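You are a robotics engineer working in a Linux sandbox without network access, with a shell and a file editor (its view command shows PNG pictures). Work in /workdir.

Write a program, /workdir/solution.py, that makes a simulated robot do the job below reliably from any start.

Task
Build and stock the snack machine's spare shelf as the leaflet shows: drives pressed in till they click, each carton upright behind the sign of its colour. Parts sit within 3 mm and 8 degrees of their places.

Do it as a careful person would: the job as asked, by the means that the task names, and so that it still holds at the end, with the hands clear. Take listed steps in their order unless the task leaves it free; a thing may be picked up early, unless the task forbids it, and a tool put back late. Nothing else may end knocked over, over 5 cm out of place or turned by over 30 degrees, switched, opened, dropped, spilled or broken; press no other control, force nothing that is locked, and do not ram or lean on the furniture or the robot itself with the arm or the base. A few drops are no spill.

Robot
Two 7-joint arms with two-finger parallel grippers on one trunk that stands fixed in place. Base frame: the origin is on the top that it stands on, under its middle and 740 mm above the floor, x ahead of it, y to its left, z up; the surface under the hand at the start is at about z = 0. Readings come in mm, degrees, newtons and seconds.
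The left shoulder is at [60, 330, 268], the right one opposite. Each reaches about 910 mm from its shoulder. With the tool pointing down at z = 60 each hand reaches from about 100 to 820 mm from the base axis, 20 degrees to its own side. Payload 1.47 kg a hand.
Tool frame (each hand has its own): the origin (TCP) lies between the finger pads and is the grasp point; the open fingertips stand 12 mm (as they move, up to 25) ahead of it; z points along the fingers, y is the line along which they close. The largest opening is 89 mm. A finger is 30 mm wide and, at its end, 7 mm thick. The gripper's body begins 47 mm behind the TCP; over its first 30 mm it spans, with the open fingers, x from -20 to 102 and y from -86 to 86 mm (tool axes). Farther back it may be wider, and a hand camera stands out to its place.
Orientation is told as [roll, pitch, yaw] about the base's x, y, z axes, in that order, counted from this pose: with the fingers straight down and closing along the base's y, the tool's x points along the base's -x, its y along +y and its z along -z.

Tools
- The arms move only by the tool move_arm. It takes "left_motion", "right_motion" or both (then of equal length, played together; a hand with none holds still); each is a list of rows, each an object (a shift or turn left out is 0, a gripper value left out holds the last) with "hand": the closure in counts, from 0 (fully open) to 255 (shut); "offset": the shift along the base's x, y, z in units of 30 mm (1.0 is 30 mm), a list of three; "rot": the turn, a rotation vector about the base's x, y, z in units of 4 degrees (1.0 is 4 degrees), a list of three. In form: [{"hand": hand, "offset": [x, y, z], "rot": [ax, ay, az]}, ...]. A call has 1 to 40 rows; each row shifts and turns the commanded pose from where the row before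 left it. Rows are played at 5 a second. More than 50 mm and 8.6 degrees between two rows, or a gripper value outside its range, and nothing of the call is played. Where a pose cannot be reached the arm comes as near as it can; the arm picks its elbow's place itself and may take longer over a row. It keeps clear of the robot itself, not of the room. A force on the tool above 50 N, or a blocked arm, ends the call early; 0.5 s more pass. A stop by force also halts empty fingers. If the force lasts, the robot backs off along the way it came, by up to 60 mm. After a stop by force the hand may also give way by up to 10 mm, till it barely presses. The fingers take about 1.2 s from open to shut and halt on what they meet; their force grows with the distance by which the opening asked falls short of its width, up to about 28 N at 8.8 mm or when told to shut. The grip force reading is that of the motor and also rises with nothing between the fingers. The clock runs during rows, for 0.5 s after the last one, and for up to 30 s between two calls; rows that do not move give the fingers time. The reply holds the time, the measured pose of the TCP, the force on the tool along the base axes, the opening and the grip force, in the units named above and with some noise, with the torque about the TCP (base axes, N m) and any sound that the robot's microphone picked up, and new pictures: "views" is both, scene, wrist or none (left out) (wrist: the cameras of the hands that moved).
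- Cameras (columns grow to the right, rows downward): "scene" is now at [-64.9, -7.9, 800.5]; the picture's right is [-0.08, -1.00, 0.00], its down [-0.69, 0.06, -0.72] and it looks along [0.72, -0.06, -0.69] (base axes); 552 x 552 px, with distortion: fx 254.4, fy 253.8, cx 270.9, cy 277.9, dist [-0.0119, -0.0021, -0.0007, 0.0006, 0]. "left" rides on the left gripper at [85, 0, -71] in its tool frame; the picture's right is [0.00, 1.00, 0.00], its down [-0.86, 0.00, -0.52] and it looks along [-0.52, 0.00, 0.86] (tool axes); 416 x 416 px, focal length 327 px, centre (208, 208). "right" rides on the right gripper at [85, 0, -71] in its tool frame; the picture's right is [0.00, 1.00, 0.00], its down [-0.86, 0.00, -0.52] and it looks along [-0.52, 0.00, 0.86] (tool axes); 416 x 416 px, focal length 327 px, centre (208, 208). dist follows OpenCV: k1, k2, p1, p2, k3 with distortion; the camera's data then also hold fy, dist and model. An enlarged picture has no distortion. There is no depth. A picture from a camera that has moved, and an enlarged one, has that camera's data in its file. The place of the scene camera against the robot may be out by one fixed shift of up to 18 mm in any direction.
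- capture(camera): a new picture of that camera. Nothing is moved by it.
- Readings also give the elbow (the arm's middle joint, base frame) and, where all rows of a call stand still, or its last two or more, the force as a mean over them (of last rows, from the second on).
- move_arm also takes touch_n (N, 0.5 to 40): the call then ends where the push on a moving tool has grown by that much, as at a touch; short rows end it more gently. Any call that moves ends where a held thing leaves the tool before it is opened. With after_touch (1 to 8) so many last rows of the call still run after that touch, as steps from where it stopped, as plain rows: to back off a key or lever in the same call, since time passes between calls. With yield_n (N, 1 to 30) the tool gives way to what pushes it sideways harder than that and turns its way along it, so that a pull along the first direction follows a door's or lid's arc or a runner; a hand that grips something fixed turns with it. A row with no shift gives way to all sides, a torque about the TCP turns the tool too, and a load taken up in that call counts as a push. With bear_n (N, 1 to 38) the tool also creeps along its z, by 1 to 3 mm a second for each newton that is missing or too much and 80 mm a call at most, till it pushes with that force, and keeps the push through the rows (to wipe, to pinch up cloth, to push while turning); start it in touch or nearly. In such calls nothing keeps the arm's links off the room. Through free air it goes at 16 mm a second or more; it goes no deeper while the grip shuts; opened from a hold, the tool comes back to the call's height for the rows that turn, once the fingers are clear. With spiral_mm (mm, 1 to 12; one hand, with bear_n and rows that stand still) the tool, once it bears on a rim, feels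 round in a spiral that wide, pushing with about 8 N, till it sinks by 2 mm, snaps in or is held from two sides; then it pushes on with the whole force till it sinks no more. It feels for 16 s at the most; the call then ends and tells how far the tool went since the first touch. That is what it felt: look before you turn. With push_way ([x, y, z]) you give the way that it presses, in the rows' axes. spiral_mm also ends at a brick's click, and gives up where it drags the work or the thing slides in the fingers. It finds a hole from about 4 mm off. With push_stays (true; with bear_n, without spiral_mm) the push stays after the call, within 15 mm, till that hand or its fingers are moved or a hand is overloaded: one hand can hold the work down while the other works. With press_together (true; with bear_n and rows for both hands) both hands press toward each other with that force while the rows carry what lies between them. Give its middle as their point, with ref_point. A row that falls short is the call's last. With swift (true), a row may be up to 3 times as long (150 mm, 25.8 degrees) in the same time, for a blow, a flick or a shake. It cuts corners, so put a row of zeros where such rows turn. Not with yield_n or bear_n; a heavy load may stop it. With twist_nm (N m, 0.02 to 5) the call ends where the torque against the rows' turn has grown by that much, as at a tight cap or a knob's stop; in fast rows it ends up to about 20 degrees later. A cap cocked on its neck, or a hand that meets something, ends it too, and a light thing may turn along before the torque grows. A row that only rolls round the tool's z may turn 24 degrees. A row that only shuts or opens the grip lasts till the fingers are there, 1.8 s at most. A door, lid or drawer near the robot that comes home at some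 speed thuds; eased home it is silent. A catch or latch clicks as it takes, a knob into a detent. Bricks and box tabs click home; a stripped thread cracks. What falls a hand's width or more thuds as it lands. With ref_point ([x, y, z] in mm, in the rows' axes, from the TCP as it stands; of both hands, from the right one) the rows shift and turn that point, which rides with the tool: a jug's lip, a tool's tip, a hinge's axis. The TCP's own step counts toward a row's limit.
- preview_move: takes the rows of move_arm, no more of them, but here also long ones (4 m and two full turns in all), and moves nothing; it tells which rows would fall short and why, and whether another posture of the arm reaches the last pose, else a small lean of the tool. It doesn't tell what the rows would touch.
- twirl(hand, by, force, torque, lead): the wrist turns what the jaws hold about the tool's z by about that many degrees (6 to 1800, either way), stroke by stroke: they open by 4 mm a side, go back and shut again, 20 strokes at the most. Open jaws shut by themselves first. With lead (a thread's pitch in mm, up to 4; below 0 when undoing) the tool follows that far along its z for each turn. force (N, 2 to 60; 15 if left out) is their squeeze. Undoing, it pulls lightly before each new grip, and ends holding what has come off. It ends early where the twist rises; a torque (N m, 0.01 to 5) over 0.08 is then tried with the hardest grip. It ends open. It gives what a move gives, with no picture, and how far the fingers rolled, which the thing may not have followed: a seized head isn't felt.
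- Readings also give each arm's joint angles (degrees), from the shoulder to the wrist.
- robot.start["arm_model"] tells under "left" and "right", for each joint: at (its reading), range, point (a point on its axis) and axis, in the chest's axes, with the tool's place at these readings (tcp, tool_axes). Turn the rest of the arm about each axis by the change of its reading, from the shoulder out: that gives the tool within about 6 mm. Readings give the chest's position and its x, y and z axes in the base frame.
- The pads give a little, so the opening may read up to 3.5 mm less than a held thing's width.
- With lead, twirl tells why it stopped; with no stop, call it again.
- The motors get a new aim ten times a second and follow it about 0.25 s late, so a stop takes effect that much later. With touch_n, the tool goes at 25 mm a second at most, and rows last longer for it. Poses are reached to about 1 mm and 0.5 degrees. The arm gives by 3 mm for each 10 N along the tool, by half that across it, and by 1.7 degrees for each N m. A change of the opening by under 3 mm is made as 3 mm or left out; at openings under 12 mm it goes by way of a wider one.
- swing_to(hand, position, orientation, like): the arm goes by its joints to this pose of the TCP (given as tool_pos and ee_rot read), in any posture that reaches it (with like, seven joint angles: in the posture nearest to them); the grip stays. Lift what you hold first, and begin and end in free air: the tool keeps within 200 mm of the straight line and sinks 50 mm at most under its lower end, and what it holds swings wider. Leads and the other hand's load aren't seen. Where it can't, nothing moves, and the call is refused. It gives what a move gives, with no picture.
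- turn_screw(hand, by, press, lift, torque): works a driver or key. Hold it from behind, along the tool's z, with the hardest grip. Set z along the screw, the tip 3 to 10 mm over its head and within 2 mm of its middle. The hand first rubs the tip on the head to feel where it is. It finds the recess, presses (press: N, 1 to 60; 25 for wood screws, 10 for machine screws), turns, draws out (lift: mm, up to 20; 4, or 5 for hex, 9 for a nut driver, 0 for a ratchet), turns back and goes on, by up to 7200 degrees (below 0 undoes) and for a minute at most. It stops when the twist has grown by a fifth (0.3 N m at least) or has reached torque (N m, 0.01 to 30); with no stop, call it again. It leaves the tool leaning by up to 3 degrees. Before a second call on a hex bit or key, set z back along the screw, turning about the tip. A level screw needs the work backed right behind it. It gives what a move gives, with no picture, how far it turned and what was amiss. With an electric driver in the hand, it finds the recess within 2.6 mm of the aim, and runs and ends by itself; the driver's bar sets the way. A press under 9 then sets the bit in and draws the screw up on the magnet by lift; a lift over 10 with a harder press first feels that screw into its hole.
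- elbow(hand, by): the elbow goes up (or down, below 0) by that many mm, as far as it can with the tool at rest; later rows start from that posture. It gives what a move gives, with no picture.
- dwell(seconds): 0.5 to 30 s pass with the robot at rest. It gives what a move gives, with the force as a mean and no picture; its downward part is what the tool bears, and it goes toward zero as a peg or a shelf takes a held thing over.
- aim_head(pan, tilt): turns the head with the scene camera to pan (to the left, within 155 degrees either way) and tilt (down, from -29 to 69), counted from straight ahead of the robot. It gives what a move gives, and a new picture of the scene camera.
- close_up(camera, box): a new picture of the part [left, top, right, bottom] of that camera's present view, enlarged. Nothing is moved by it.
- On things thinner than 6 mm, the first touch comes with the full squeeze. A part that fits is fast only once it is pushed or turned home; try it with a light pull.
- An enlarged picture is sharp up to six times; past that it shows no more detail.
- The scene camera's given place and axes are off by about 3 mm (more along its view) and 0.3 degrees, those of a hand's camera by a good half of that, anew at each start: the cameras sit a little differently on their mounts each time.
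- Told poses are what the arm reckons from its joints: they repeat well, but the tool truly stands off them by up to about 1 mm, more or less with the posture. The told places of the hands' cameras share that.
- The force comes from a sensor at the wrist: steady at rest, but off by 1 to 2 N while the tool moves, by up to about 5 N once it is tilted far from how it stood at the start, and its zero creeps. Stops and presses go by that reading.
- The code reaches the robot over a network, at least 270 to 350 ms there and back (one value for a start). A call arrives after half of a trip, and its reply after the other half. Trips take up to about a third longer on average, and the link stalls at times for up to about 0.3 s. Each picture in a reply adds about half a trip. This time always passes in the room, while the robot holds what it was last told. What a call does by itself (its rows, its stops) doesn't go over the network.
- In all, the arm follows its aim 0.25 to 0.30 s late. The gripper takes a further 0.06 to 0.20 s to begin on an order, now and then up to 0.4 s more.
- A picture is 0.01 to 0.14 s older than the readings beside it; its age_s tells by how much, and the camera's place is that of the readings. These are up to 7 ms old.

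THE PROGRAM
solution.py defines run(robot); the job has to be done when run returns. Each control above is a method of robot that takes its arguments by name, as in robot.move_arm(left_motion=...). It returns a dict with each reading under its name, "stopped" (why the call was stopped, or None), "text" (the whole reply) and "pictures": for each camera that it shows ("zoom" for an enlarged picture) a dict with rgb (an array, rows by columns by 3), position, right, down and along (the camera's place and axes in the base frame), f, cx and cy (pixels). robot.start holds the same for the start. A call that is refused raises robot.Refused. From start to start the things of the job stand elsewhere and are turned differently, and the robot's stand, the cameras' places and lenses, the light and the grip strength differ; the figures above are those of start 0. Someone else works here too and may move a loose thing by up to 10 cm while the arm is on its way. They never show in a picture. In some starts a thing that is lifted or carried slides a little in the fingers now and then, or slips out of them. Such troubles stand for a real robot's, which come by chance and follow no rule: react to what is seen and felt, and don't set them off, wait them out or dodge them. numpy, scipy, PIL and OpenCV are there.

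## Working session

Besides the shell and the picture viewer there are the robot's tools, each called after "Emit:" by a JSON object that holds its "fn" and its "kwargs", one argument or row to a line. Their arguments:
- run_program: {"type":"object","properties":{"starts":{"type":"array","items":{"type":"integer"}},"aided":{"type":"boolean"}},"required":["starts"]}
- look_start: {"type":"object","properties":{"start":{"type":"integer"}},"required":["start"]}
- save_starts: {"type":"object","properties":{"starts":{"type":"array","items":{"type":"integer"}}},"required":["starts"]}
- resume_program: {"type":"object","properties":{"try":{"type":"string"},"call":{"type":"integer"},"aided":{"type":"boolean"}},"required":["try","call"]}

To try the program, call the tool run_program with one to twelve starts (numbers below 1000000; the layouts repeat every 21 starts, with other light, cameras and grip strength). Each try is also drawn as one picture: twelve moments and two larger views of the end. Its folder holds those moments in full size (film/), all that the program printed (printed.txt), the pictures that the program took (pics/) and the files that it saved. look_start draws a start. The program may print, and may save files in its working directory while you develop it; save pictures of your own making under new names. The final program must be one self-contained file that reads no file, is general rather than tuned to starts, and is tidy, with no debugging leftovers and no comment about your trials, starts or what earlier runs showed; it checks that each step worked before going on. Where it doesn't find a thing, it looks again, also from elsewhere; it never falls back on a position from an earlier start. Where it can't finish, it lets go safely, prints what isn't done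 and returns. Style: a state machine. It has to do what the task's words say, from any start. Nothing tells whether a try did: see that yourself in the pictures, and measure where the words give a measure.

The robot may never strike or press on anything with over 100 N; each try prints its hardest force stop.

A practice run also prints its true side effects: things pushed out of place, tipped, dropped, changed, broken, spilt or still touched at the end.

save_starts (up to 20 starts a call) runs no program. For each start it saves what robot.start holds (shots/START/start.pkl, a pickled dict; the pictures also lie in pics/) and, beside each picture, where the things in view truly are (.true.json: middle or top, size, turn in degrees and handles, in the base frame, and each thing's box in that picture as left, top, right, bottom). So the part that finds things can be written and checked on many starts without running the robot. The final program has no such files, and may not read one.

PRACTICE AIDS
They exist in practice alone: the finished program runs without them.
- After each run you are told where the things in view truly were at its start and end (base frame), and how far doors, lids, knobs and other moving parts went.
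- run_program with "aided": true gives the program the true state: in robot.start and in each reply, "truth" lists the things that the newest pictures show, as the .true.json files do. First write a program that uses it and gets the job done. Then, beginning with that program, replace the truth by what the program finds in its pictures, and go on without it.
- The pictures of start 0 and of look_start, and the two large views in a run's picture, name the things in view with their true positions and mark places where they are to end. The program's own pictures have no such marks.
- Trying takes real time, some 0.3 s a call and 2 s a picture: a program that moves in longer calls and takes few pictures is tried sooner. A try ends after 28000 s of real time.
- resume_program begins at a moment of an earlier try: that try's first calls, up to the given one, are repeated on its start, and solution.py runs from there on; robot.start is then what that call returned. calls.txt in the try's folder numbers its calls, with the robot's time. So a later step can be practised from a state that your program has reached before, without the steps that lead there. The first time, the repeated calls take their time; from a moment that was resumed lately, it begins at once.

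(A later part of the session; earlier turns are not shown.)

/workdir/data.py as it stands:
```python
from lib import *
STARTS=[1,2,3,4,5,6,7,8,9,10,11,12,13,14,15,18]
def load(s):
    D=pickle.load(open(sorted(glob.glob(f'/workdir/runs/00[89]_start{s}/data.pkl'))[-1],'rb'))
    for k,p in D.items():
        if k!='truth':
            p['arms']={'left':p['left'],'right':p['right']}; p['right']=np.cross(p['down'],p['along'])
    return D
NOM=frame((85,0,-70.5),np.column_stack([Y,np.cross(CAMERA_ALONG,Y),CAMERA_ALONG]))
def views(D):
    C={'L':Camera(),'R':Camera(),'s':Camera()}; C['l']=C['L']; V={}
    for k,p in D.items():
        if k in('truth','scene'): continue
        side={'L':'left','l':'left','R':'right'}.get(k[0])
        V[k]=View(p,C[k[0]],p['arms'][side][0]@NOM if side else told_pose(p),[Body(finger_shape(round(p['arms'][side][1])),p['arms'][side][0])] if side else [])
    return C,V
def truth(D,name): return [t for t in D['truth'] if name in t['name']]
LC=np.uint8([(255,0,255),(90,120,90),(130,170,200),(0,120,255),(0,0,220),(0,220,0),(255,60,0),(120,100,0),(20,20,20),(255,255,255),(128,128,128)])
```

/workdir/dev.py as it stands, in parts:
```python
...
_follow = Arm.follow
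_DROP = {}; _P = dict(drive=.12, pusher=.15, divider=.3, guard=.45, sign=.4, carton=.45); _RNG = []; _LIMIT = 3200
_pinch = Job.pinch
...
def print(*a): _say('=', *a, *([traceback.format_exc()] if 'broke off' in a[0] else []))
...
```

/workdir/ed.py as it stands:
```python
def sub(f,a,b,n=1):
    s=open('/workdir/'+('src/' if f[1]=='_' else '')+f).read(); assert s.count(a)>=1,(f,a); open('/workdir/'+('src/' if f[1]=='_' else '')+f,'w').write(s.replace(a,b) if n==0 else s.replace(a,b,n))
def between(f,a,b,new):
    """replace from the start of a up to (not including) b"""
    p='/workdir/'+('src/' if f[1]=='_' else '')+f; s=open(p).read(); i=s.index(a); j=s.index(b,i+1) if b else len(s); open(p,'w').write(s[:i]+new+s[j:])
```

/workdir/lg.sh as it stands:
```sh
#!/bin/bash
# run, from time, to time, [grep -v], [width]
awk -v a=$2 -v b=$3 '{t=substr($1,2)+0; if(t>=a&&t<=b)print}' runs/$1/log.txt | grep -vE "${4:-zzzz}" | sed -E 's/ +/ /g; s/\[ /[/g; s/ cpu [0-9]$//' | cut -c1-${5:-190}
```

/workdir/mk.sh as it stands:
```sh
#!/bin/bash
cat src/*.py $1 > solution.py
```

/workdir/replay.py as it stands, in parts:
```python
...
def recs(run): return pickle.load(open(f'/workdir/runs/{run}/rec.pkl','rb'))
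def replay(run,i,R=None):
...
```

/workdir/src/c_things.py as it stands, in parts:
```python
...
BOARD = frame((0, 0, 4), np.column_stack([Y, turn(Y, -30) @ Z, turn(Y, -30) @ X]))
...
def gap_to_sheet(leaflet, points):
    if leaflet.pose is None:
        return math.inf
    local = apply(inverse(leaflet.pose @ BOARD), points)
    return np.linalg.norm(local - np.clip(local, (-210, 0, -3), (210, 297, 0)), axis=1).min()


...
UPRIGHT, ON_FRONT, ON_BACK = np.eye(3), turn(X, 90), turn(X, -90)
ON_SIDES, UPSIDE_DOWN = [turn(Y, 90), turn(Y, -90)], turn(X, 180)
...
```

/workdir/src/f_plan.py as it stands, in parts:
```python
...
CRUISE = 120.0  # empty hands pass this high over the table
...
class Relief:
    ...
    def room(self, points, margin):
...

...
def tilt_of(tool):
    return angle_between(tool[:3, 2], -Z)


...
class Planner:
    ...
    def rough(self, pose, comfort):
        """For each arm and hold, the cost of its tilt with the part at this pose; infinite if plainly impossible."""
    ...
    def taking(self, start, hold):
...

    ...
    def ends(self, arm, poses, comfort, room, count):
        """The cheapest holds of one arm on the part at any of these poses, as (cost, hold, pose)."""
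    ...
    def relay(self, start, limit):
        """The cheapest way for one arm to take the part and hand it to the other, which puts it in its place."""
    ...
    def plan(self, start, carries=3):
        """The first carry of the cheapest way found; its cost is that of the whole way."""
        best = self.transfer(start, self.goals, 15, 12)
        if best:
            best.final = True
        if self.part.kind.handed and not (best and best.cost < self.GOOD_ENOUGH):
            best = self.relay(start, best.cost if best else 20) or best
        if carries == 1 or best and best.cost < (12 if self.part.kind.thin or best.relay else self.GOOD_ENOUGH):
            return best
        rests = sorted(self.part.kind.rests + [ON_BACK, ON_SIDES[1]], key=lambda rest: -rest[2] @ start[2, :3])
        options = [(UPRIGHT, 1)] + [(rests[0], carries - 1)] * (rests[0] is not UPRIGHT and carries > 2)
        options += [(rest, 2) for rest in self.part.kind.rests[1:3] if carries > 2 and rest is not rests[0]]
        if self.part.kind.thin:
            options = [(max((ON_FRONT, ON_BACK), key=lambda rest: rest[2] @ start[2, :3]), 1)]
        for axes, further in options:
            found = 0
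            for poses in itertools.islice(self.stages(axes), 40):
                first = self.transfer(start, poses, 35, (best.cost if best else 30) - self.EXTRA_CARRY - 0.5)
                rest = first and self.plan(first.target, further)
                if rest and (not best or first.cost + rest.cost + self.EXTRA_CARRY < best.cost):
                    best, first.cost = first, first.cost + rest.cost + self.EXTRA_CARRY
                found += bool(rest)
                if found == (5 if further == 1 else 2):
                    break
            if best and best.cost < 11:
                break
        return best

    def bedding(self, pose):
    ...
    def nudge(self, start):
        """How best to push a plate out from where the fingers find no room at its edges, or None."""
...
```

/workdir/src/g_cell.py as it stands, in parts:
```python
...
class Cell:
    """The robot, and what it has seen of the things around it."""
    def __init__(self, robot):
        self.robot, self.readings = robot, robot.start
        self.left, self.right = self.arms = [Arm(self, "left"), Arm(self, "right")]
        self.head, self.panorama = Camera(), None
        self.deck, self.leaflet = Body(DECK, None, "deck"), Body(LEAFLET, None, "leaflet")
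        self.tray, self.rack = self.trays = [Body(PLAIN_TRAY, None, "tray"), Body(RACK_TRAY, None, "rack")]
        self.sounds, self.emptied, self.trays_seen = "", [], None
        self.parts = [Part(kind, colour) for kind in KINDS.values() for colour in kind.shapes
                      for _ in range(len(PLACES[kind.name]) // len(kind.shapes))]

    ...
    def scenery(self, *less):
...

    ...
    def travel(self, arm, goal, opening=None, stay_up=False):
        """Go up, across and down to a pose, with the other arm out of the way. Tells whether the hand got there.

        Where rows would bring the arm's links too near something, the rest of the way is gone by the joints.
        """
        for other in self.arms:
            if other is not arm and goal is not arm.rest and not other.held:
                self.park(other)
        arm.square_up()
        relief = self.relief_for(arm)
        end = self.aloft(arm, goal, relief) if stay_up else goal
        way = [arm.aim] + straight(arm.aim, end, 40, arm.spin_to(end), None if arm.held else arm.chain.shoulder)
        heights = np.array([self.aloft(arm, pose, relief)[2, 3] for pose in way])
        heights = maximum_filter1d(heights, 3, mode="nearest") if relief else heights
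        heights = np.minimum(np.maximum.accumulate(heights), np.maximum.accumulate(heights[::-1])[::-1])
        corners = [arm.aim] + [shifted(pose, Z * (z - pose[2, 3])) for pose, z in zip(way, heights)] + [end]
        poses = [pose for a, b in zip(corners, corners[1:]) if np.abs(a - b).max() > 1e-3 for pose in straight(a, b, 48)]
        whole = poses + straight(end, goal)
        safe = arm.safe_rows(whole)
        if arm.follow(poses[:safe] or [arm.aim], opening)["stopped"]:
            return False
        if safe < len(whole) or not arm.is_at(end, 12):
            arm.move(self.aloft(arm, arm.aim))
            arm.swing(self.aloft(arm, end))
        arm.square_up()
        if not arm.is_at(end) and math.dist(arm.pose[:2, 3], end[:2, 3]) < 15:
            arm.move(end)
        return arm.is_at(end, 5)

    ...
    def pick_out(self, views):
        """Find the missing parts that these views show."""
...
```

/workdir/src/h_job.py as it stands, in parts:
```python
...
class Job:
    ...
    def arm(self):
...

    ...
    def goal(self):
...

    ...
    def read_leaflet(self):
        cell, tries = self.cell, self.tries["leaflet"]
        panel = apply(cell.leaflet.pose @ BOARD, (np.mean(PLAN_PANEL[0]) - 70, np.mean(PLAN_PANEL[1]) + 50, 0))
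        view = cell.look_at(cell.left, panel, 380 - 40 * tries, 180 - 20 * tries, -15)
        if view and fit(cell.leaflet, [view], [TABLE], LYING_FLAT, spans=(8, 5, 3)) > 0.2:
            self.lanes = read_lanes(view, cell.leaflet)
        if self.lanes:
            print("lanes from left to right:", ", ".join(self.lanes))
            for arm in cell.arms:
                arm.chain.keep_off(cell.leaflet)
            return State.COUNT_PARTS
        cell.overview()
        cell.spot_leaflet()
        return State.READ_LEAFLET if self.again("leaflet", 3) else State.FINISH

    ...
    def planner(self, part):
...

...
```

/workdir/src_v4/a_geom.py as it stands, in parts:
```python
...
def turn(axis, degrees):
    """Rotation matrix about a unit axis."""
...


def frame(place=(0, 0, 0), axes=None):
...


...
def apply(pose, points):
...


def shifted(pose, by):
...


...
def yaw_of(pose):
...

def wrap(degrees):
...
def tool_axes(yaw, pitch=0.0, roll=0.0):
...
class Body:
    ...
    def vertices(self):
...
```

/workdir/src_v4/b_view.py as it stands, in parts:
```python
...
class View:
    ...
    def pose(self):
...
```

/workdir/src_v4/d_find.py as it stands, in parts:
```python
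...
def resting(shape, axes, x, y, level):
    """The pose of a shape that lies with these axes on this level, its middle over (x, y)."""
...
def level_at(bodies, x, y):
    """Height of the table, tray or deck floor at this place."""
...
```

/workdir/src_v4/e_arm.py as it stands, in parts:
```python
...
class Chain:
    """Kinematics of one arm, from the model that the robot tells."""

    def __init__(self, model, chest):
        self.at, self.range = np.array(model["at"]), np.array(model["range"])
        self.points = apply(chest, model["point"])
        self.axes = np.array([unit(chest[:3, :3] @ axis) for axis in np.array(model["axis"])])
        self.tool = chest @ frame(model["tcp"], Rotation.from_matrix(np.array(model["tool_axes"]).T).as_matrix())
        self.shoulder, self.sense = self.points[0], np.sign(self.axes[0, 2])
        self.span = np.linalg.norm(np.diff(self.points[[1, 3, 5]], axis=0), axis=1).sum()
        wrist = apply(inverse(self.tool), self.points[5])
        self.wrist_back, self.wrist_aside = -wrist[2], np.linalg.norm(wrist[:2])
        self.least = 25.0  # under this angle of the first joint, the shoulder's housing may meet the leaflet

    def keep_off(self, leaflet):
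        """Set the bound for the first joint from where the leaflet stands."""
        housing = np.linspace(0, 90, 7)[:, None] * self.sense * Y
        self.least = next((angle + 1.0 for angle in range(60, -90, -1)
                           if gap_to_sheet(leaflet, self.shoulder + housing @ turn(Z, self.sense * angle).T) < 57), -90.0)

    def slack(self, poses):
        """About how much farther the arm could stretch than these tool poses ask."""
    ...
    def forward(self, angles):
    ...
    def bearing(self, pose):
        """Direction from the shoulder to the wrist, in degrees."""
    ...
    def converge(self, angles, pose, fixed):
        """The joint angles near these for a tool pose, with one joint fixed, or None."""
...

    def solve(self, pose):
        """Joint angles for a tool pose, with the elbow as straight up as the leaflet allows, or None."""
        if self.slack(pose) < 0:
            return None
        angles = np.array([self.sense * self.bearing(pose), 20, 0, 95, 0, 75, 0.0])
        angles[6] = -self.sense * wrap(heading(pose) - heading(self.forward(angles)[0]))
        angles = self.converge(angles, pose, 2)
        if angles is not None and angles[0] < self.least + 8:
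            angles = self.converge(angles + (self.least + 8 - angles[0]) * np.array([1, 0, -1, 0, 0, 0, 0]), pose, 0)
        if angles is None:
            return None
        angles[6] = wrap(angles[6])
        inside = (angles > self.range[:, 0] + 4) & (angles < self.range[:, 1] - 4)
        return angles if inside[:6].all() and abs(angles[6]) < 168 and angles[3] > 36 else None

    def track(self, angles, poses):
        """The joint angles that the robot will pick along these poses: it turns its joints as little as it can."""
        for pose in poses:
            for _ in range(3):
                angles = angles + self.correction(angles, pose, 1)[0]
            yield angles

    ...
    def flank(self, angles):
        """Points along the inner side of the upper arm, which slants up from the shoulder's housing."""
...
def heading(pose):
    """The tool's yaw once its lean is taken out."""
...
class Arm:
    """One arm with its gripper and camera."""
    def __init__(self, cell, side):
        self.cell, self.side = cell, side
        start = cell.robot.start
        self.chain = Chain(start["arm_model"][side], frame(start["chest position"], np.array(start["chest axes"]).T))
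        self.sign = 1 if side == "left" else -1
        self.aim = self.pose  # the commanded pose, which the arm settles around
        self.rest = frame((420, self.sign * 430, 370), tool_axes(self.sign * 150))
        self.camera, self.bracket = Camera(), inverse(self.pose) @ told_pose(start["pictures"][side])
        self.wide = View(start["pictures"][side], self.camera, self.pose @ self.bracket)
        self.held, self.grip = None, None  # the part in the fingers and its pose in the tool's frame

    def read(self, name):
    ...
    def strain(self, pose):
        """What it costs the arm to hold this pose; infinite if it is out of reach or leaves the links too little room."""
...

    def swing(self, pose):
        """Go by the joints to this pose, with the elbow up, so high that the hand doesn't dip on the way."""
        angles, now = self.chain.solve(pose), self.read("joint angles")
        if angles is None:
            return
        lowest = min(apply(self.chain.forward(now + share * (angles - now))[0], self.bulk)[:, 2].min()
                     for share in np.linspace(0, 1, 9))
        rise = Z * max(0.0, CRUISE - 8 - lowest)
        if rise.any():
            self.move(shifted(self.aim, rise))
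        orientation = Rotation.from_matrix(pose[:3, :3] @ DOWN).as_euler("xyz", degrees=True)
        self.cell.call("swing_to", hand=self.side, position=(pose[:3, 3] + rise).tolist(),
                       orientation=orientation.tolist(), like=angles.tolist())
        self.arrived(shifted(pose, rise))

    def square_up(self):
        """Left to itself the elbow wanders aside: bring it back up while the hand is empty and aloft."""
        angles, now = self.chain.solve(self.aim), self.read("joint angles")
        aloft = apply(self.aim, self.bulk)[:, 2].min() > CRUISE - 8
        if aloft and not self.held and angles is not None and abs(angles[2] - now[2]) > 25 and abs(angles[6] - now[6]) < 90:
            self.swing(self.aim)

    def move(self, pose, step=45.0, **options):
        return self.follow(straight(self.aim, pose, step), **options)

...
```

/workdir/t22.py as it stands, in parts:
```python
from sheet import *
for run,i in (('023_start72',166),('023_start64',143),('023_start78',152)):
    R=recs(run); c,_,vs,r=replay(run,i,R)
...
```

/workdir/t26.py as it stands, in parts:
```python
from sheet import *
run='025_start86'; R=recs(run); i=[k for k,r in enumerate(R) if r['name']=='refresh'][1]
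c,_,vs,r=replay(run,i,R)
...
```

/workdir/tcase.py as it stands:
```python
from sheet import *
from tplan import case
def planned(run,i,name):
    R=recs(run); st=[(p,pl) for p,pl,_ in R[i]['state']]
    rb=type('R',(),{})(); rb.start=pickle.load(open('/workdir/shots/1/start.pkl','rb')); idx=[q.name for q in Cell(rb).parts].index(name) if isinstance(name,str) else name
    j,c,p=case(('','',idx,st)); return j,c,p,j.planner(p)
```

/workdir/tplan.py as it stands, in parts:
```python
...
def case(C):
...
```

```bash
cd /workdir; cat > t27.py <<'E'
from tcase import *
run='025_start86'; R=recs(run)
c1,_,vs,r=replay(run,116,R); c1.parts[4].pose=frame((0,0,-500)); c1.pick_out(vs)
j,c,p,pl=planned(run,116,13); p.pose=c1.parts[13].pose; pl=j.planner(p)
print(p.name,p.centre,p.pose[:3,:3],p.vertices[:,2].min(),len(pl.goals))
for a in c.arms:
    e=pl.ends(a,[p.pose],35,pl.taking,200)
    print(a.side,len(e),[(round(x[0],1),x[1].width,round(tilt_of(p.pose@x[1].tool))) for x in e[:12]], len(pl.ends(a,pl.goals,15,pl.leaving,60)))
print(pl.relay(p.pose,20))
t=time.time();print(pl.plan(p.pose,3),pl.nudge(p.pose),time.time()-t)
E
python t27.py | sed 's/np.float64//g'
```

```text
Traceback (most recent call last):
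  File "/workdir/t27.py", line 4, in <module>
    j,c,p,pl=planned(run,116,13); p.pose=c1.parts[13].pose; pl=j.planner(p)
             ~~~~~~~^^^^^^^^^^^^
  File "/workdir/tcase.py", line 6, in planned
    j,c,p=case(('','',idx,st)); return j,c,p,j.planner(p)
                                             ~~~~~~~~~^^^
  File "<string>", line 2270, in planner
  File "<string>", line 2271, in <lambda>
  File "<string>", line 198, in centre
  File "<string>", line 43, in apply
TypeError: 'NoneType' object is not subscriptable
```

```bash
cd /workdir; cat > t27.py <<'E'
from tcase import *
run='025_start86'; R=recs(run)
c1,_,vs,r=replay(run,116,R); c1.parts[4].pose=frame((0,0,-500)); c1.pick_out(vs)
st=[(p,pl) for p,pl,_ in R[116]['state']]; st[17]=(c1.parts[13].pose,None)
j,c,p=case(('','',13,st)); pl=j.planner(p)
print(p.name,p.centre,p.pose[:3,:3],p.vertices[:,2].min(),len(pl.goals))
for a in c.arms:
    e=pl.ends(a,[p.pose],35,pl.taking,200)
    print(a.side,len(e),[(round(x[0],1),x[1].width,round(tilt_of(p.pose@x[1].tool))) for x in e[:12]], len(pl.ends(a,pl.goals,15,pl.leaving,60)))
print(pl.relay(p.pose,20))
t=time.time();print(pl.plan(p.pose,3),pl.nudge(p.pose),time.time()-t)
E
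python t27.py | sed 's/np.float64//g'
```

```text
blue sign [ 675.  -291.1    1.5] [[-0.4  0.  -0.9]
 [ 0.9  0.  -0.4]
 [-0.  -1.  -0. ]] -1.0759266910298493e-05 2
left 0 [] 60
right 0 [] 60
None
None None 5.782619476318359
```

```bash
cd /workdir; cat >> t27.py <<'E'
a=c.right; r=pl.rough(p.pose,35)[1]; print(np.isfinite(r).sum(), a.chain.span)
for k in np.flatnonzero(np.isfinite(r))[:12]:
    h=pl.holds[k]; tool=p.pose@h.tool; print(h.width,tool[:3,3],pl.taking(p.pose,h),a.strain(tool),a.strain(shifted(tool,CRUISE*Z)),a.chain.solve(tool))
for x in (600,640,675,695):
  print(x,[[round(float(a.strain(frame((x,y,z),tool_axes(yaw)))),1) for z in (20,140)] for y in (-291,-100,-550) for yaw in (20,200)])
E
python t27.py | sed 's/np.float64//g' | tail -18
```

```text
None None 7.363429307937622
16 648.8463751868176
50 [ 680.5 -288.7   24.7] (0.0, 66) inf 1.8569677249471305e-05 [  6.   43.6  -2.7  88.7   2.5  47.8 158.9]
50 [ 680.5 -288.7   24.7] (0.0, 66) inf 2.2672752026478256e-05 [  6.   43.6  -2.7  88.6   2.5  47.8 -21.1]
50 [ 675.  -291.1   24.7] (0.77, 66) inf 0.0 [  6.   42.6  -2.9  90.5   2.7  47.  158.6]
50 [ 675.  -291.1   24.7] (0.77, 66) inf 0.0 [  6.   42.6  -2.9  90.4   2.7  47.  -21.4]
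50 [ 689.7 -284.7   24.7] (0.0, 66) inf inf [  6.   45.3  -2.4  85.5   2.3  49.2 159.4]
50 [ 689.7 -284.7   24.7] (0.0, 66) inf inf [  6.   45.4  -2.4  85.5   2.3  49.2 -20.7]
28 [ 671.6 -283.3   26.8] (2.85, 36) inf 0.0 [ 6.  41.8 -2.  91.4  1.8 46.8 69.8]
28 [ 671.6 -283.3   26.8] (2.85, 36) inf 0.0 [   6.    41.8   -2.    91.4    1.8   46.8 -110.2]
28 [ 675.  -291.1   26.8] (1.23, 36) inf 0.0 [ 6.  42.3 -2.9 90.5  2.7 47.2 68.6]
28 [ 675.  -291.1   26.8] (1.23, 36) inf 0.0 [   6.    42.4   -2.9   90.5    2.6   47.2 -111.4]
28 [ 678.4 -298.9   26.8] (0.77, 44) inf 0.0 [ 6.  42.9 -3.9 89.5  3.5 47.6 67.3]
28 [ 678.4 -298.9   26.8] (0.77, 44) inf 0.0 [   6.    42.9   -3.8   89.5    3.5   47.6 -112.7]
600 [[0.0, 0.0], [0.0, 0.0], [inf, inf], [0.3, 0.0], [inf, 0.0], [inf, 0.0]]
640 [[inf, 0.0], [inf, 0.0], [inf, inf], [0.6, 0.1], [inf, inf], [inf, inf]]
675 [[inf, 0.0], [inf, 0.0], [inf, inf], [inf, 0.4], [inf, inf], [inf, inf]]
695 [[inf, inf], [inf, inf], [inf, inf], [inf, 0.7], [inf, inf], [inf, inf]]
```

```bash
cd /workdir; cat >> t27.py <<'E'
print('leaflet',c.leaflet.pose[:3,3],yaw_of(c.leaflet.pose),a.chain.least,'corners',apply(c.leaflet.pose@BOARD,[(-210,297,0),(-210,0,0),(210,297,0)]))
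for x,y in ((600,-291),(640,-291),(675,-291),(600,-550),(500,-550),(640,-450),(600,-100)):
    q=a.chain.solve(frame((x,y,20),tool_axes(200))); fl=a.chain.flank(q)
    print(x,y,q,'room %.0f flank %.0f'%(a.room(q),gap_to_sheet(c.leaflet,fl)),fl[0],fl[-1])
E
python t27.py | sed 's/np.float64//g' | tail -11; grep -h "PRESSED" runs/0*/log.txt | cut -c1-170
```

```text
695 [[inf, inf], [inf, inf], [inf, inf], [inf, 0.7], [inf, inf], [inf, inf]]
leaflet [284.  -45.9   0. ] -3.3275475891910324 -2.0 corners [[ 123.6 -246.9  261.2]
 [ 271.8 -255.5    4. ]
 [ 147.9  172.4  261.2]]
600 -291 [  6.   31.   -1.9 111.6   1.6  37.3 -17. ] room 96 flank 64 [  50.8 -240.5  268. ] [ 157.8 -319.8  431.2]
640 -291 [  6.   37.2  -2.4 100.9   2.2  41.9 -17.5] room 94 flank 60 [  50.8 -240.5  268. ] [ 174.6 -318.   419.8]
675 -291 [  6.   43.1  -2.9  90.4   2.7  46.5 -18. ] room 92 flank 57 [  50.8 -240.5  268. ] [ 189.5 -316.4  407.2]
600 -550 [  6.   43.2 -33.   99.   30.6  47.  -61.3] room 95 flank 57 [  50.8 -240.5  268. ] [ 189.8 -316.4  406.9]
500 -550 [  6.   28.4 -32.5 122.6  26.1  35.7 -64.9] room 100 flank 65 [  50.8 -240.5  268. ] [ 150.4 -320.5  435.5]
640 -450 [  6.   41.1 -20.7  97.2  19.1  45.2 -43.7] room 94 flank 58 [  50.8 -240.5  268. ] [ 184.7 -316.9  411.5]
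600 -100 [23.1 38.1  0.  99.3 -0.  42.6  3.1] room 84 flank 76 [  24.9 -247.2  268. ] [ 168.2 -284.   418. ]
[614 #264]   ! PRESSED move_arm ar: 44 N [-61.8  71.7  59.3 129.1 -61.8  -6.5 -31.2] [ 14.5 -21.6 -23.4 112.9  -8.4  87.2 -37.1]
[615 #265]   ! PRESSED move_arm ar: 56 N [-61.7  71.5  59.5 129.  -61.9  -6.8 -31.3] [ 14.5 -21.6 -23.4 112.9  -8.4  87.2 -37.2]
[285 #118]   ! PRESSED move_arm ar: 85 N [ -20.4   49.3   18.3   79.9   26.8   82.2 -141.4] [  6.  -20.9 -17.1 113.6  -6.   86.5 -39.5]
[241 #107]   ! PRESSED move_arm ar: 39 N [   9.5   52.3  -47.8   91.4   72.4   99.2 -149. ] [ -7.7 -19.9  -6.2 113.5  -1.9  86.  -43.7]
[246 #111]   ! PRESSED move_arm ar: 58 N [   9.4   52.7  -47.2   91.9   72.9   98.3 -150. ] [ -7.7 -19.8  -6.2 113.5  -1.9  86.  -43.7]
[262 #125]   ! PRESSED move_arm ar: 59 N [   8.6   52.6  -46.4   91.    72.    98.2 -149.3] [ -7.7 -19.8  -6.2 113.5  -1.9  86.  -43.7]
[225 #94]   ! PRESSED swing_to ar: 75 N [ -12.5   56.7  -52.4   65.3   79.2  122.2 -137.8] [ -6.2 -19.6  -7.5 113.1  -2.3  86.6 -42.9]
```

```bash
cd /workdir; cat > t28.py <<'E'
from tcase import *
for run,side,qs in (('023_start64','left',[[9.5,52.3,-47.8,91.4,72.4,99.2,-149],[9.4,52.7,-47.2,91.9,72.9,98.3,-150],[8.6,52.6,-46.4,91,72,98.2,-149.3]]),('023_start78','left',[[-12.5,56.7,-52.4,65.3,79.2,122.2,-137.8]])):
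    c,*_=replay(run,20); a=getattr(c,side); a.chain.keep_off(c.leaflet)
    for q in qs:
        fl=a.chain.flank(np.array(q)); print(run,a.chain.least,[round(gap_to_sheet(c.leaflet,fl[k:k+1])) for k in range(12)])
E
python t28.py; grep -h NEAR runs/023*/log.txt runs/025*/log.txt | cut -c1-120 | head -30
```

```text
023_start64 2.0 [69, 60, 55, 57, 64, 75, 89, 105, 121, 139, 157, 175]
023_start64 2.0 [69, 59, 55, 57, 63, 75, 89, 105, 121, 139, 156, 174]
023_start64 2.0 [68, 58, 54, 56, 64, 75, 90, 106, 122, 140, 157, 176]
023_start78 -22.0 [72, 61, 53, 50, 51, 59, 71, 85, 102, 119, 136, 154]
[1581 #667]   NEAR right [ -4.2 121.8] [ -3.2  16.    9.4 147.5  29.8  -9.5 -25.3]
[337 #168]   NEAR left [ -2.6 121.9] [ -0.6   4.5   2.4 126.1  -0.3  49.3 -88.1]
[344 #172]   NEAR left [ -2.7 119.5] [ -0.7  13.4   2.4 129.9  -1.1  36.6 -88. ]
[350 #176]   NEAR left [ -3.  122.7] [ -1.    1.5   2.7 123.8  -0.2  54.7 -88.5]
[1288 #572]   NEAR right [ -2.1 117.9] [ -6.1  15.3  -2.9 138.7  18.8  14.9 -82.7]
[1290 #573]   NEAR right [ -2.2 118. ] [ -6.2  15.   -2.8 138.7  18.8  15.3 -82.8]
```

```bash
cd /workdir; cat > t29.py <<'E'
from tcase import *
for run in ('025_start86','025_start85','025_start99','025_start89'):
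    c,*_=replay(run,20)
    for a in c.arms:
        a.chain.keep_off(c.leaflet); t=time.time()
        print(run,a.side,a.chain.least,' '.join(''.join('#' if s==math.inf else str(min(9,int(s))) for y in range(-100,651,75) for s in [a.strain(frame((x,a.sign*y,20),tool_axes(20)))]) for x in (400,500,600,650,690)),'%.2f'%(time.time()-t))
E
python t29.py; python - <<'E'
from ed import *
between('e_arm.py','    def solve(self, pose):','    def track(','''    def solve(self, pose, least=-90.0):
        """Joint angles for a tool pose, with the elbow as straight up as the leaflet allows, or None."""
        if self.slack(pose) < 0:
            return None
        angles = np.array([self.sense * self.bearing(pose), 20, 0, 95, 0, 75, 0.0])
        angles[6] = -self.sense * wrap(heading(pose) - heading(self.forward(angles)[0]))
        angles, found = self.converge(angles, pose, 2), None
        for first in max(least, self.least + 8) + np.arange(0, 33, 8):
            if angles is not None and angles[0] < first:
                angles = self.converge(angles + (first - angles[0]) * np.array([1, 0, -1, 0, 0, 0, 0]), pose, 0)
            if angles is None or angles[3] < 36 or np.any(np.abs(angles - self.range.mean(1))[:6] > np.ptp(self.range, 1)[:6] / 2 - 4):
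                break
            found = np.append(angles[:6], wrap(angles[6]))
            if gap_to_sheet(self.leaflet, self.flank(angles)) > 68:
                break
        return found if found is not None and abs(found[6]) < 168 else None

''')
sub('e_arm.py','''    def __init__(self, model, chest):
        self.at,''','''    def __init__(self, model, chest, leaflet):
        self.leaflet = leaflet
        self.at,''')
sub('e_arm.py','''    def keep_off(self, leaflet):''','''    def keep_off(self):''')
sub('e_arm.py','''if gap_to_sheet(leaflet, self.shoulder''','''if gap_to_sheet(self.leaflet, self.shoulder''')
sub('e_arm.py','''        self.chain = Chain(start["arm_model"][side], frame(start["chest position"], np.array(start["chest axes"]).T))''','''        chest = frame(start["chest position"], np.array(start["chest axes"]).T)
        self.chain = Chain(start["arm_model"][side], chest, cell.leaflet)''')
sub('g_cell.py','''        self.left, self.right = self.arms = [Arm(self, "left"), Arm(self, "right")]
''','')
sub('g_cell.py','''        self.sounds, self.emptied''','''        self.left, self.right = self.arms = [Arm(self, "left"), Arm(self, "right")]
        self.sounds, self.emptied''')
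sub('h_job.py','arm.chain.keep_off(cell.leaflet)','arm.chain.keep_off()')
between('e_arm.py','    def swing(self, pose):','        if angles is None:\n            return\n        lowest','''    def posture(self, pose, goal):
        """Joint angles for a pose from which the arm can go on to the goal."""
        there = self.chain.solve(goal)
        angles = None if there is None or there[0] < self.chain.least + 9 or there[2] > -1 else self.chain.solve(pose, there[0])
        return self.chain.solve(pose) if angles is None else angles

    def swing(self, pose, goal):
        """Go by the joints to this pose over a goal, with the elbow up, so high that the hand doesn't dip on the way."""
        angles, now = self.posture(pose, goal), self.read("joint angles")
''')
between('e_arm.py','    def square_up(self):','    def move(','''    def square_up(self, goal):
        """Left to itself the elbow wanders aside: bring it back up while the hand is empty and aloft."""
        angles, now = self.posture(self.aim, goal), self.read("joint angles")
        aloft = apply(self.aim, self.bulk)[:, 2].min() > CRUISE - 8
        if aloft and not self.held and angles is not None and abs(angles[2] - now[2]) > 25 and abs(angles[6] - now[6]) < 90:
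            self.swing(self.aim, goal)

''')
sub('g_cell.py','''        arm.square_up()
        relief''','''        arm.square_up(arm.aim)
        relief''')
sub('g_cell.py','''            arm.swing(self.aloft(arm, end))
        arm.square_up()''','''            arm.swing(self.aloft(arm, end), goal)
        arm.square_up(goal)''')
E
sed -i 's/keep_off(c.leaflet)/keep_off()/' t*.py; grep -n "keep_off\|square_up\|\.swing(" *.py src/*.py | grep -v "^solution\|^t" | cut -c1-120; python t29.py
```

```text
025_start86 left -90.0 0000000##00 0000000###0 0000000#### #000000#### ##00000#### 0.16
025_start86 right -2.0 000###00000 100##00000# #1###000### ########### ########### 0.20
025_start85 left 7.0 0000000#00# 000000##00# #00000##### ##00####### ########### 0.22
025_start85 right -90.0 000###00000 000##000000 00###000000 #####000000 #####000000 0.15
025_start99 left -23.0 0000000##00 1000000##00 ##10000#### ###1000#### ####110#### 0.17
025_start99 right -90.0 000###00000 000##000000 00###000000 #####000000 #####000000 0.16
025_start89 left 2.0 0000000#000 000000##000 000000##00# #00000##0## ##0000##### 0.22
025_start89 right -90.0 000###00000 000##000000 10###000000 #####000000 #####000000 0.16
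e3.py:20:        c.park(arm); arm.swing(arm.rest)
mkresume.py:24:    for a in c.arms: a.chain.keep_off(c.leaflet)
src/e_arm.py:19:    def keep_off(self):
src/e_arm.py:273:    def square_up(self, goal):
src/e_arm.py:278:            self.swing(self.aim, goal)
src/g_cell.py:65:        arm.square_up(arm.aim)
src/g_cell.py:80:            arm.swing(self.aloft(arm, end), goal)
src/g_cell.py:81:        arm.square_up(goal)
src/h_job.py:76:                arm.chain.keep_off()
025_start86 left -90.0 0000000##00 0000000###0 0000000#### #000000#### ##00000#### 0.18
025_start86 right -2.0 000###00000 100##00000# #1###000### ####000#### ########### 0.40
025_start85 left 7.0 0000000#00# 000000##0## #00000##### ##0000##### ########### 0.44
025_start85 right -90.0 000###00000 000##000000 00###000000 #####000000 #####000000 0.18
025_start99 left -23.0 0000000##00 1000000##00 ##10000##0# ###1000#### ####110#### 0.27
025_start99 right -90.0 000###00000 000##000000 00###000000 #####000000 #####000000 0.18
025_start89 left 2.0 0000000#000 000000##000 000000##0## #00000##### ###000##### 0.36
025_start89 right -90.0 000###00000 000##000000 10###000000 #####000000 #####000000 0.18
```

```bash
cd /workdir; sed -i 's/keep_off(c.leaflet)/keep_off()/' mkresume.py; cat > t30.py <<'E'
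from tcase import *
for run,side in (('025_start86','right'),('025_start85','left')):
  c,*_=replay(run,20); a=getattr(c,side); a.chain.keep_off(); ch=a.chain
  for x,y in ((675,291),(690,291),(640,450),(690,100)):
    pose=frame((x,a.sign*y,20),tool_axes(200)); q=np.array([ch.sense*ch.bearing(pose),20,0,95,0,75,0.]); q[6]=-ch.sense*wrap(heading(pose)-heading(ch.forward(q)[0])); q=ch.converge(q,pose,2); out=[]
    for q0 in range(-10,70,8):
        r=ch.converge(q+(q0-q[0])*np.array([1,0,-1,0,0,0,0]),pose,0)
        if r is not None: q=r; out.append('%d:%d/%d/%d(%d)'%(q0,gap_to_sheet(c.leaflet,ch.flank(r)),a.room(r),r[1],r[2]))
    print(side,x,y,' '.join(out))
E
python t30.py
```

```text
right 675 291 -10:40/96/44(16) -2:49/94/43(6) 6:56/91/43(-2) 14:62/87/43(-12) 22:68/81/45(-23) 30:69/74/49(-33) 38:68/65/54(-46) 46:58/53/64(-61)
right 690 291 -10:39/96/47(17) -2:47/93/46(7) 6:54/90/45(-3) 14:60/85/46(-13) 22:64/79/48(-24) 30:65/71/52(-36) 38:61/62/59(-49) 46:44/45/72(-68)
right 640 450 -10:42/99/38(-1) -2:51/97/39(-11) 6:57/94/41(-20) 14:62/90/43(-30) 22:65/83/48(-41) 30:61/73/55(-53) 38:44/57/69(-70)
right 690 100 -10:31/89/68(54) -2:39/84/60(36) 6:46/80/56(22) 14:53/75/54(9) 22:58/70/54(-2) 30:62/64/55(-15) 38:63/58/58(-28) 46:59/49/63(-44) 54:41/31/75(-66)
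left 675 291 -10:34/112/44(16) -2:43/109/43(6) 6:51/106/43(-2) 14:58/103/43(-12) 22:63/99/45(-23) 30:66/92/49(-33) 38:64/83/54(-46) 46:53/70/64(-61)
left 690 291 -10:34/111/47(17) -2:42/109/46(7) 6:50/106/45(-3) 14:56/103/46(-13) 22:60/97/48(-24) 30:62/90/52(-36) 38:57/80/59(-49) 46:39/65/72(-68)
left 640 450 -10:34/115/38(-1) -2:44/112/39(-11) 6:51/109/41(-20) 14:58/105/43(-30) 22:61/101/48(-41) 30:59/91/55(-53) 38:42/77/69(-70)
left 690 100 -10:33/106/68(54) -2:39/104/60(36) 6:45/101/56(22) 14:52/95/54(9) 22:56/89/54(-2) 30:59/83/55(-15) 38:59/76/58(-28) 46:54/67/63(-44) 54:37/49/75(-67)
```

```bash
cd /workdir; python - <<'E'
from ed import *
between('e_arm.py','        angles, found = self.converge(angles, pose, 2), None','    def track(','''        angles, found, widest = self.converge(angles, pose, 2), None, -1.0
        for first in max(least, self.least + 8) + np.arange(0, 57, 8):
            if angles is not None and angles[0] < first:
                angles = self.converge(angles + (first - angles[0]) * np.array([1, 0, -1, 0, 0, 0, 0]), pose, 0)
            if angles is None or not self.allows(angles):
                break
            gap = gap_to_sheet(self.leaflet, self.flank(angles))
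            if gap >= widest:
                found, widest = np.append(angles[:6], wrap(angles[6])), gap
            if gap < widest or gap > 67:
                break
        return found

    def allows(self, angles):
        inside = (angles > self.range[:, 0] + 4) & (angles < self.range[:, 1] - 4)
        return inside[:6].all() and abs(wrap(angles[6])) < 168 and angles[3] > 36

''')
E
python t29.py | grep -v "\-90.0"; python t27.py | sed 's/np.float64//g' | head -7 | cut -c1-200
```

```text
025_start86 right -2.0 000###00000 100##00000# #1###0000## #####000### #####1##### 0.18
025_start85 left 7.0 0000000#00# 000000##00# #00000##0## ##0000##### ####0###### 0.17
025_start99 left -23.0 0000000##00 1000000##00 ##10000#### ###1000#### ####110#### 0.15
025_start89 left 2.0 0000000#000 000000##000 000000##00# #00000##0## ##0000##### 0.15
blue sign [ 675.  -291.1    1.5] [[-0.4  0.  -0.9]
 [ 0.9  0.  -0.4]
 [-0.  -1.  -0. ]] -1.0759266910298493e-05 2
left 0 [] 60
right 16 [((2.6), 28, 0), ((2.6), 28, 0), ((2.2), 50, 0), ((2.2), 50, 0), ((1.6), 50, 0), ((1.6), 50, 0), ((4.5), 28, 0), ((4.5), 28, 0), ((2.4), 28, 0), ((2.4), 28, 0), ((2.9), 28, 0), ((2.9), 28, 0)
<lib.Transfer object at 0x7fb5dadedbe0>
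<lib.Transfer object at 0x7fb5daa21810> None 0.02541065216064453
```

```bash
cd /workdir; cat > t31.py <<'E'
from tcase import *
run='025_start85'; R=recs(run)
def state_for(name):
    for r in R:
        if r['name']=='confirm' and r['part'] is not None and name in Cell.__new__(Cell).__class__.__name__+names[r['part']]: return r
rb=type('R',(),{})(); rb.start=pickle.load(open('/workdir/shots/1/start.pkl','rb')); names=[q.name for q in Cell(rb).parts]
rests=dict(up=UPRIGHT,down=UPSIDE_DOWN,front=ON_FRONT,back=ON_BACK,s0=ON_SIDES[0],s1=ON_SIDES[1])
for name in ('drive','carton'):
    r=[r for r in R if r['name']=='sight_load' and name in names[r['part']]][0]
    st=[(p,pl) for p,pl,_ in r['state']]
    j,c,p=case(('','',r['part'],st))
    for a,ra in rests.items():
        out=[]
        for x,y,yaw in ((330,-500,20),(660,180,70),(600,560,130)):
            p.pose=resting(p.shape,turn(Z,yaw)@ra,x,y,level_at(c.scenery(p),x,y)); t0=time.time()
            k=j.planner(p).plan(p.pose,3); out.append('%s %.0fs'%(k and round(k.cost,1),time.time()-t0))
        print(name,a,out,flush=True)
E
timeout 550 python t31.py
```

```text
drive up ['0.9 1s', '0.9 0s', '1.6 1s']
drive down ['12.4 119s', '13.4 149s', 'None 149s']
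drive front ['7.5 2s', '10.0 16s', '11.0 19s']
drive back ['7.5 1s', '10.8 4s', '9.6 6s']
```

```bash
cd /workdir; sed -e 's/k=j.planner(p).plan(p.pose,3); out.append(.*$/k=j.planner(p).relay(p.pose,20); out.append((k and (round(float(k.cost),1),k.hold.width,round(tilt_of(p.pose@k.hold.tool)),k.relay.hold.width,k.relay.hold.tool[:3,3].round().tolist(),round(tilt_of(k.relay.target@k.relay.hold.tool))),round(time.time()-t0)))/' t31.py > t32.py; timeout 550 python t32.py
```

```text
drive up [(None, 1), (None, 2), (None, 3)]
drive down [(None, 2), (None, 2), (None, 3)]
drive front [((4.5, 44, 10, 30, [0.0, 0.0, 37.0], 0), 1), ((3.5, 44, 10, 30, [0.0, 0.0, 37.0], 0), 1), ((3.5, 44, 10, 30, [0.0, 0.0, 37.0], 0), 2)]
drive back [((3.5, 44, 10, 30, [0.0, 0.0, 37.0], 0), 1), ((4.0, 44, 0, 30, [0.0, 0.0, 37.0], 0), 1), ((4.1, 44, 10, 30, [0.0, 0.0, 37.0], 0), 2)]
drive s0 [(None, 1), ((5.5, 30, 30, 44, [0.0, 0.0, 36.0], 0), 1), (None, 3)]
drive s1 [(None, 1), (None, 1), (None, 3)]
carton up [(None, 2), (None, 1), (None, 2)]
carton down [(None, 1), ((4.5, 30, 40, 30, [-8.0, 0.0, 94.0], 10), 1), (None, 2)]
carton front [((3.5, 66, 0, 30, [0.0, 0.0, 91.0], 0), 1), ((3.6, 66, 10, 30, [0.0, 0.0, 91.0], 0), 1), ((3.6, 66, 10, 30, [0.0, 0.0, 91.0], 0), 2)]
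carton back [((3.9, 66, 20, 30, [0.0, 0.0, 91.0], 0), 1), ((4.2, 66, 0, 30, [0.0, 0.0, 91.0], 0), 1), ((4.3, 66, 10, 30, [0.0, 0.0, 91.0], 0), 2)]
carton s0 [((2.9, 30, 20, 30, [0.0, 0.0, 91.0], 0), 1), ((2.9, 30, 20, 30, [0.0, 0.0, 91.0], 0), 1), (None, 4)]
carton s1 [((2.9, 30, 20, 30, [0.0, 0.0, 91.0], 0), 1), ((3.0, 30, 20, 30, [0.0, 0.0, 91.0], 0), 2), (None, 4)]
```

```bash
cd /workdir; python - <<'E'
from ed import *
sub('f_plan.py','''            if best and best.cost < 11:
                break
        return best
''','''            if best and best.cost < 11:
                break
        return best or self.relay(start, 20)
''')
E
for x in "88 288 312" "99 95 124" "88 1060 1086" "89 1100 1126" "89 1150 1173" "90 590 616"; do set -- $x; ./lg.sh 025_start$1 $2 $3 'follow_deck|trays|APPROACH > GRASP|SEARCH >|refresh' 200; echo; done
```

```text
[296 #114] confirm r28 drive True 0.5 [600.9 226.5 23.4] moved [0.6 1.3 -0.2 0. -0. -0.1] | none near
[306 #117] pinch failed 0.0 44
[310 #119] GRASP > CHOOSE width 60.4 F [-0.5 0.7 0.1] grip 0.1
[310 #119] CHOOSE > SEARCH

[96 #39] COUNT_PARTS > CHOOSE cpu 24
[96 #39] CHOOSE > APPROACH drive [590.4 435.1 27.5] left to place [411.5 228.4 6.6] cost 0.9 w30 open 46/42 tilt 0/0 tcp [0. 0. 37.4]
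[114 #42] confirm r9 drive True 0.93 [590.1 435.5 27.5] moved [-0.3 0.4 -0.2 0. -0. 0.1] | none near
[120 #44] touch left at [589.7 435.8 57.3] short [-0.4 0.3 11.9] F [-0.5 0.3 0.3] T [-0.02, 0.02, 0.0]
[122 #45] GRASP > CHOOSE width 46.0 F [-0.2 0.1 -0.7] grip 0.0
[122 #45] CHOOSE > SEARCH

[1062 #463] confirm r111 green sign True 0.93 [599.4 -373.9 22. ] moved [0.3 -0. -0. -0. 0.1 -0.1] | err [1.1 0.6 -0. ] tilt 0 yaw 90.0
[1062 #463] confirm r112 blue sign True 0.93 [599.1 -289. 22. ] moved [-0.1 -0. 0. 0. -0. 0.1] | err [1. 0.9 -0. ] tilt 0 yaw 90.0
[1062 #463] CHOOSE > APPROACH red sign [585.2 -459.8 15.2] right to relay [510. 0. 135.7] cost 15.9 w50 open 66/62 tilt 23/45 tcp [0. -23.2 8. ]
[1070 #466] confirm r113 red sign True 0.95 [585.4 -460.7 15.5] moved [0.3 -0.9 -1.6 -1.1 0.8 0. ] | err [0.3 -1.2 -1. ] tilt 110 yaw 91.0
[1080 #469] pinch failed 57.4 50
[1085 #471] GRASP > CHOOSE width 66.5 F [0.2 0.2 0.1] grip 0.1
[1085 #471] CHOOSE > SEARCH

[1102 #482] sits_right r125 pusher True 0.92 off [0. -0.7 -0.1 -0.3 0.4 0. ] | err [0.7 1.4 -0.2] tilt 0 yaw 94.0
[1102 #482] sits_right r126 pusher True 0.92 off [-1.1 -0.3 0.1 -0.5 0.2 -0. ] | err [1.9 0.5 -0.2] tilt 0 yaw 94.0
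[1102 #482] sits_right r127 pusher True 0.84 off [-0.9 -0.6 -0. -0.4 -0.3 -0.2] | err [2.6 1.2 -0.2] tilt 0 yaw 94.0
[1102 #482] sits_right r128 divider True 0.81 off [-0.7 0.8 0.1 -1.3 1. -3.2] | err [1.1 0.6 -0.3] tilt 7 yaw -86.0
[1102 #482] sits_right r129 divider True 0.93 off [-0.2 0.3 -0. -0.4 0.1 0.3] | err [0.8 -1.3 -0.3] tilt 0 yaw -86.0
[1102 #482] sits_right r130 divider True 0.86 off [-0.2 -1.1 -0. 1.3 -0.3 2.6] | err [-0.4 -2. -0.3] tilt 0 yaw 94.0
[1102 #482] sits_right r131 divider True 0.99 off [0.5 -0.1 -0. -1.4 -0.1 0.5] | err [-1.5 1.9 -0.3] tilt 0 yaw 94.0
[1102 #482] sits_right r132 guard True 0.95 off [-0.3 -0.4 0.1 0.3 0. -0.1] | err [2. 0.6 -0.3] tilt 0 yaw 94.0
[1102 #482] sits_right r133 red sign True 1.0 off [0.2 1.1 0.2 -0.4 -0.5 0. ] | err [1.7 0.4 -0.3] tilt 0 yaw 93.0
[1102 #482] REVIEW > CHOOSE
[1102 #482] CHOOSE > APPROACH green sign [615.8 -170.1 6.4] right to relay [510. 0. 131.9] cost 7.9 w50 open 66/62 tilt 18/45 tcp [0. -23.2 14. ]
[1110 #485] confirm r134 green sign True 0.98 [615.6 -170.5 5.7] moved [-0.3 -0.4 -0.7 -1.8 -1.7 0.1] | err [0.3 -0.5 0.8] tilt 75 yaw -118.0
[1119 #487] touch right at [620.7 -173. 24.6] short [1.8 -0.8 5.2] F [-0.5 -0.8 1.2] T [0.01, 0.02, -0.01]
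[1121 #488] pinch failed 36.0 50
[1125 #490] GRASP > CHOOSE width 66.0 F [-0.4 -0.8 -0.2] grip 0.0
[1125 #490] CHOOSE > SEARCH

[1157 #503] confirm r137 green sign True 0.98 [615.4 -171. 5.6] moved [-0.2 -0.9 -1. -2. -2. -0. ] | err [0.2 0.5 0.7] tilt 75 yaw -119.0
[1166 #505] touch right at [620.5 -173.6 25.1] short [1.6 -0.8 5.8] F [-0.6 -1.3 1.4] T [0.06, -0.03, -0.03]
[1168 #506] pinch failed 41.2 50
[1172 #508] GRASP > CHOOSE width 66.0 F [-0.3 -1. -0.7] grip 0.0
[1172 #508] CHOOSE > SEARCH

[593 #275] confirm r88 divider True 0.97 [420.3 -304.9 32. ] moved [0. 0.2 -0. -0.1 -0. -0.1] | err [0.3 0.1 -0. ] tilt 0 yaw 90.0
[593 #275] confirm r89 guard True 0.93 [539.9 -275. 25. ] moved [0. -0. 0. 0. 0. -0.1] | err [0. 0.1 -0. ] tilt 0 yaw 90.0
[593 #275] confirm r90 green sign True 1.0 [599.7 -275. 22. ] moved [-0. -0.1 0. 0. 0. -0.1] | err [0. 0.3 -0. ] tilt 0 yaw 90.0
[593 #275] confirm r91 blue sign True 1.0 [599.8 -190. 22. ] moved [0.1 -0.1 0. 0. 0. -0. ] | err [0. 0.2 -0. ] tilt 0 yaw 90.0
[593 #275] confirm r92 divider False 0.19 [419.8 -185.1 32. ] moved [-0.2 4.5 -0.5 -14. 0.1 0.7] | err [7.8 17.9 16. ] tilt 78 yaw 90.0
[593 #275] CHOOSE > APPROACH divider [413. -203.5 16.7] right to relay [510. 0. 125.4] cost 6.3 w48 open 56/60 tilt 13/45 tcp [-57. 23.5 24. ]
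[602 #278] confirm r93 divider True 0.95 [412.1 -203.8 16.5] moved [-1. -0.3 -1.2 -0. -0.2 0.1] | err [0. 0.6 -0.7] tilt 78 yaw 90.0
[610 #280] touch right at [469. -202.3 40.3] short [0.3 -1.5 8.4] F [0.3 -0.9 0.2] T [0.13, 0.04, 0.02]
[612 #281] pinch failed 39.2 48
[615 #283] GRASP > CHOOSE width 56.4 F [0.2 -0.9 -0.6] grip 0.1
[615 #283] CHOOSE > SEARCH
```

```bash
cd /workdir; sed -i 's/_P = dict(drive=.12, pusher=.15, divider=.3, guard=.45, sign=.4, carton=.45)/_P = dict(drive=.25, pusher=.5, divider=.2, guard=.3, sign=.3, carton=.3)/' dev.py; ./mk.sh dev.py; python -c "import solution"; ls runs/025_start85; cat fake.py dry2.py | head -30
```

```text
calls.txt
film
film.png
log.txt
pics
printed.txt
rec.pkl
solution.py
from data import *
import sys
np.set_printoptions(suppress=True,precision=1,linewidth=170)
W=pickle.load(open('worlds.pkl','rb'))
class Fake:
    def __init__(s,n):
        s.start=pickle.load(open(f'shots/{n}/start.pkl','rb')); s.r=dict(s.start,stopped=None); s.shut=3
    def move_arm(s,**k):
        s.r=dict(s.r,stopped=None)
        for side in('left','right'):
            for row in k.get(side+'_motion',[]):
                o=np.array(row.get('offset',[0,0,0]))*30; w=np.array(row.get('rot',[0,0,0]))*4
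                assert np.linalg.norm(o)<=50 and np.linalg.norm(w)<=8.6,(o,w)
                s.r[side+'_tool_pos']=s.r[side+'_tool_pos']+o
                s.r[side+'_ee_rot']=(Rotation.from_rotvec(w,degrees=True)*Rotation.from_euler('xyz',s.r[side+'_ee_rot'],degrees=True)).as_euler('xyz',degrees=True)
                if 'hand' in row: s.r[side+'_gripper_width']=s.shut[side] if row['hand']==255 else WIDEST-row['hand']*.35
            if side+'_motion' in k:
                a=getattr(s.job.cell,side); ro,pi,ya=s.r[side+'_ee_rot']; q=a.chain.solve(frame(s.r[side+'_tool_pos'],tool_axes(ya,pi,ro)))
                if q is not None: s.r[side+'_joint angles']=q
                print('   ',side,len(k[side+'_motion']),np.round(s.r[side+'_tool_pos']),np.round(s.r[side+'_ee_rot']),q)
        return s.r
n=int(sys.argv[1]); rb=Fake(n); j=rb.job=Job(rb); c=j.cell; dp,tp,lp,pl=W[n]
c.deck.pose,c.tray.pose,c.rack.pose,c.leaflet.pose=dp,*tp,lp; j.lanes=['blue','red','green']
for k,col,p in pl: next(q for q in c.parts if q.kind.name==k and q.colour==col and q.pose is None).pose=p
for k in('drive','pusher'):
    for q,place in zip([q for q in c.parts if q.kind.name==k],PLACES[k]): q.place=place
c.carry_along(); d=[q for q in c.parts if q.kind.name=='divider']
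for q,place in zip(d[1:],PLACES['divider']): q.place=place
c.carry_along(); d[0].pose=resting(DIVIDER,turn(Z,40)@ON_FRONT,430,-330,16)
print(j.choose()); rb.shut={j.arm.side:48,j.carry.relay.arm.side:3}
```

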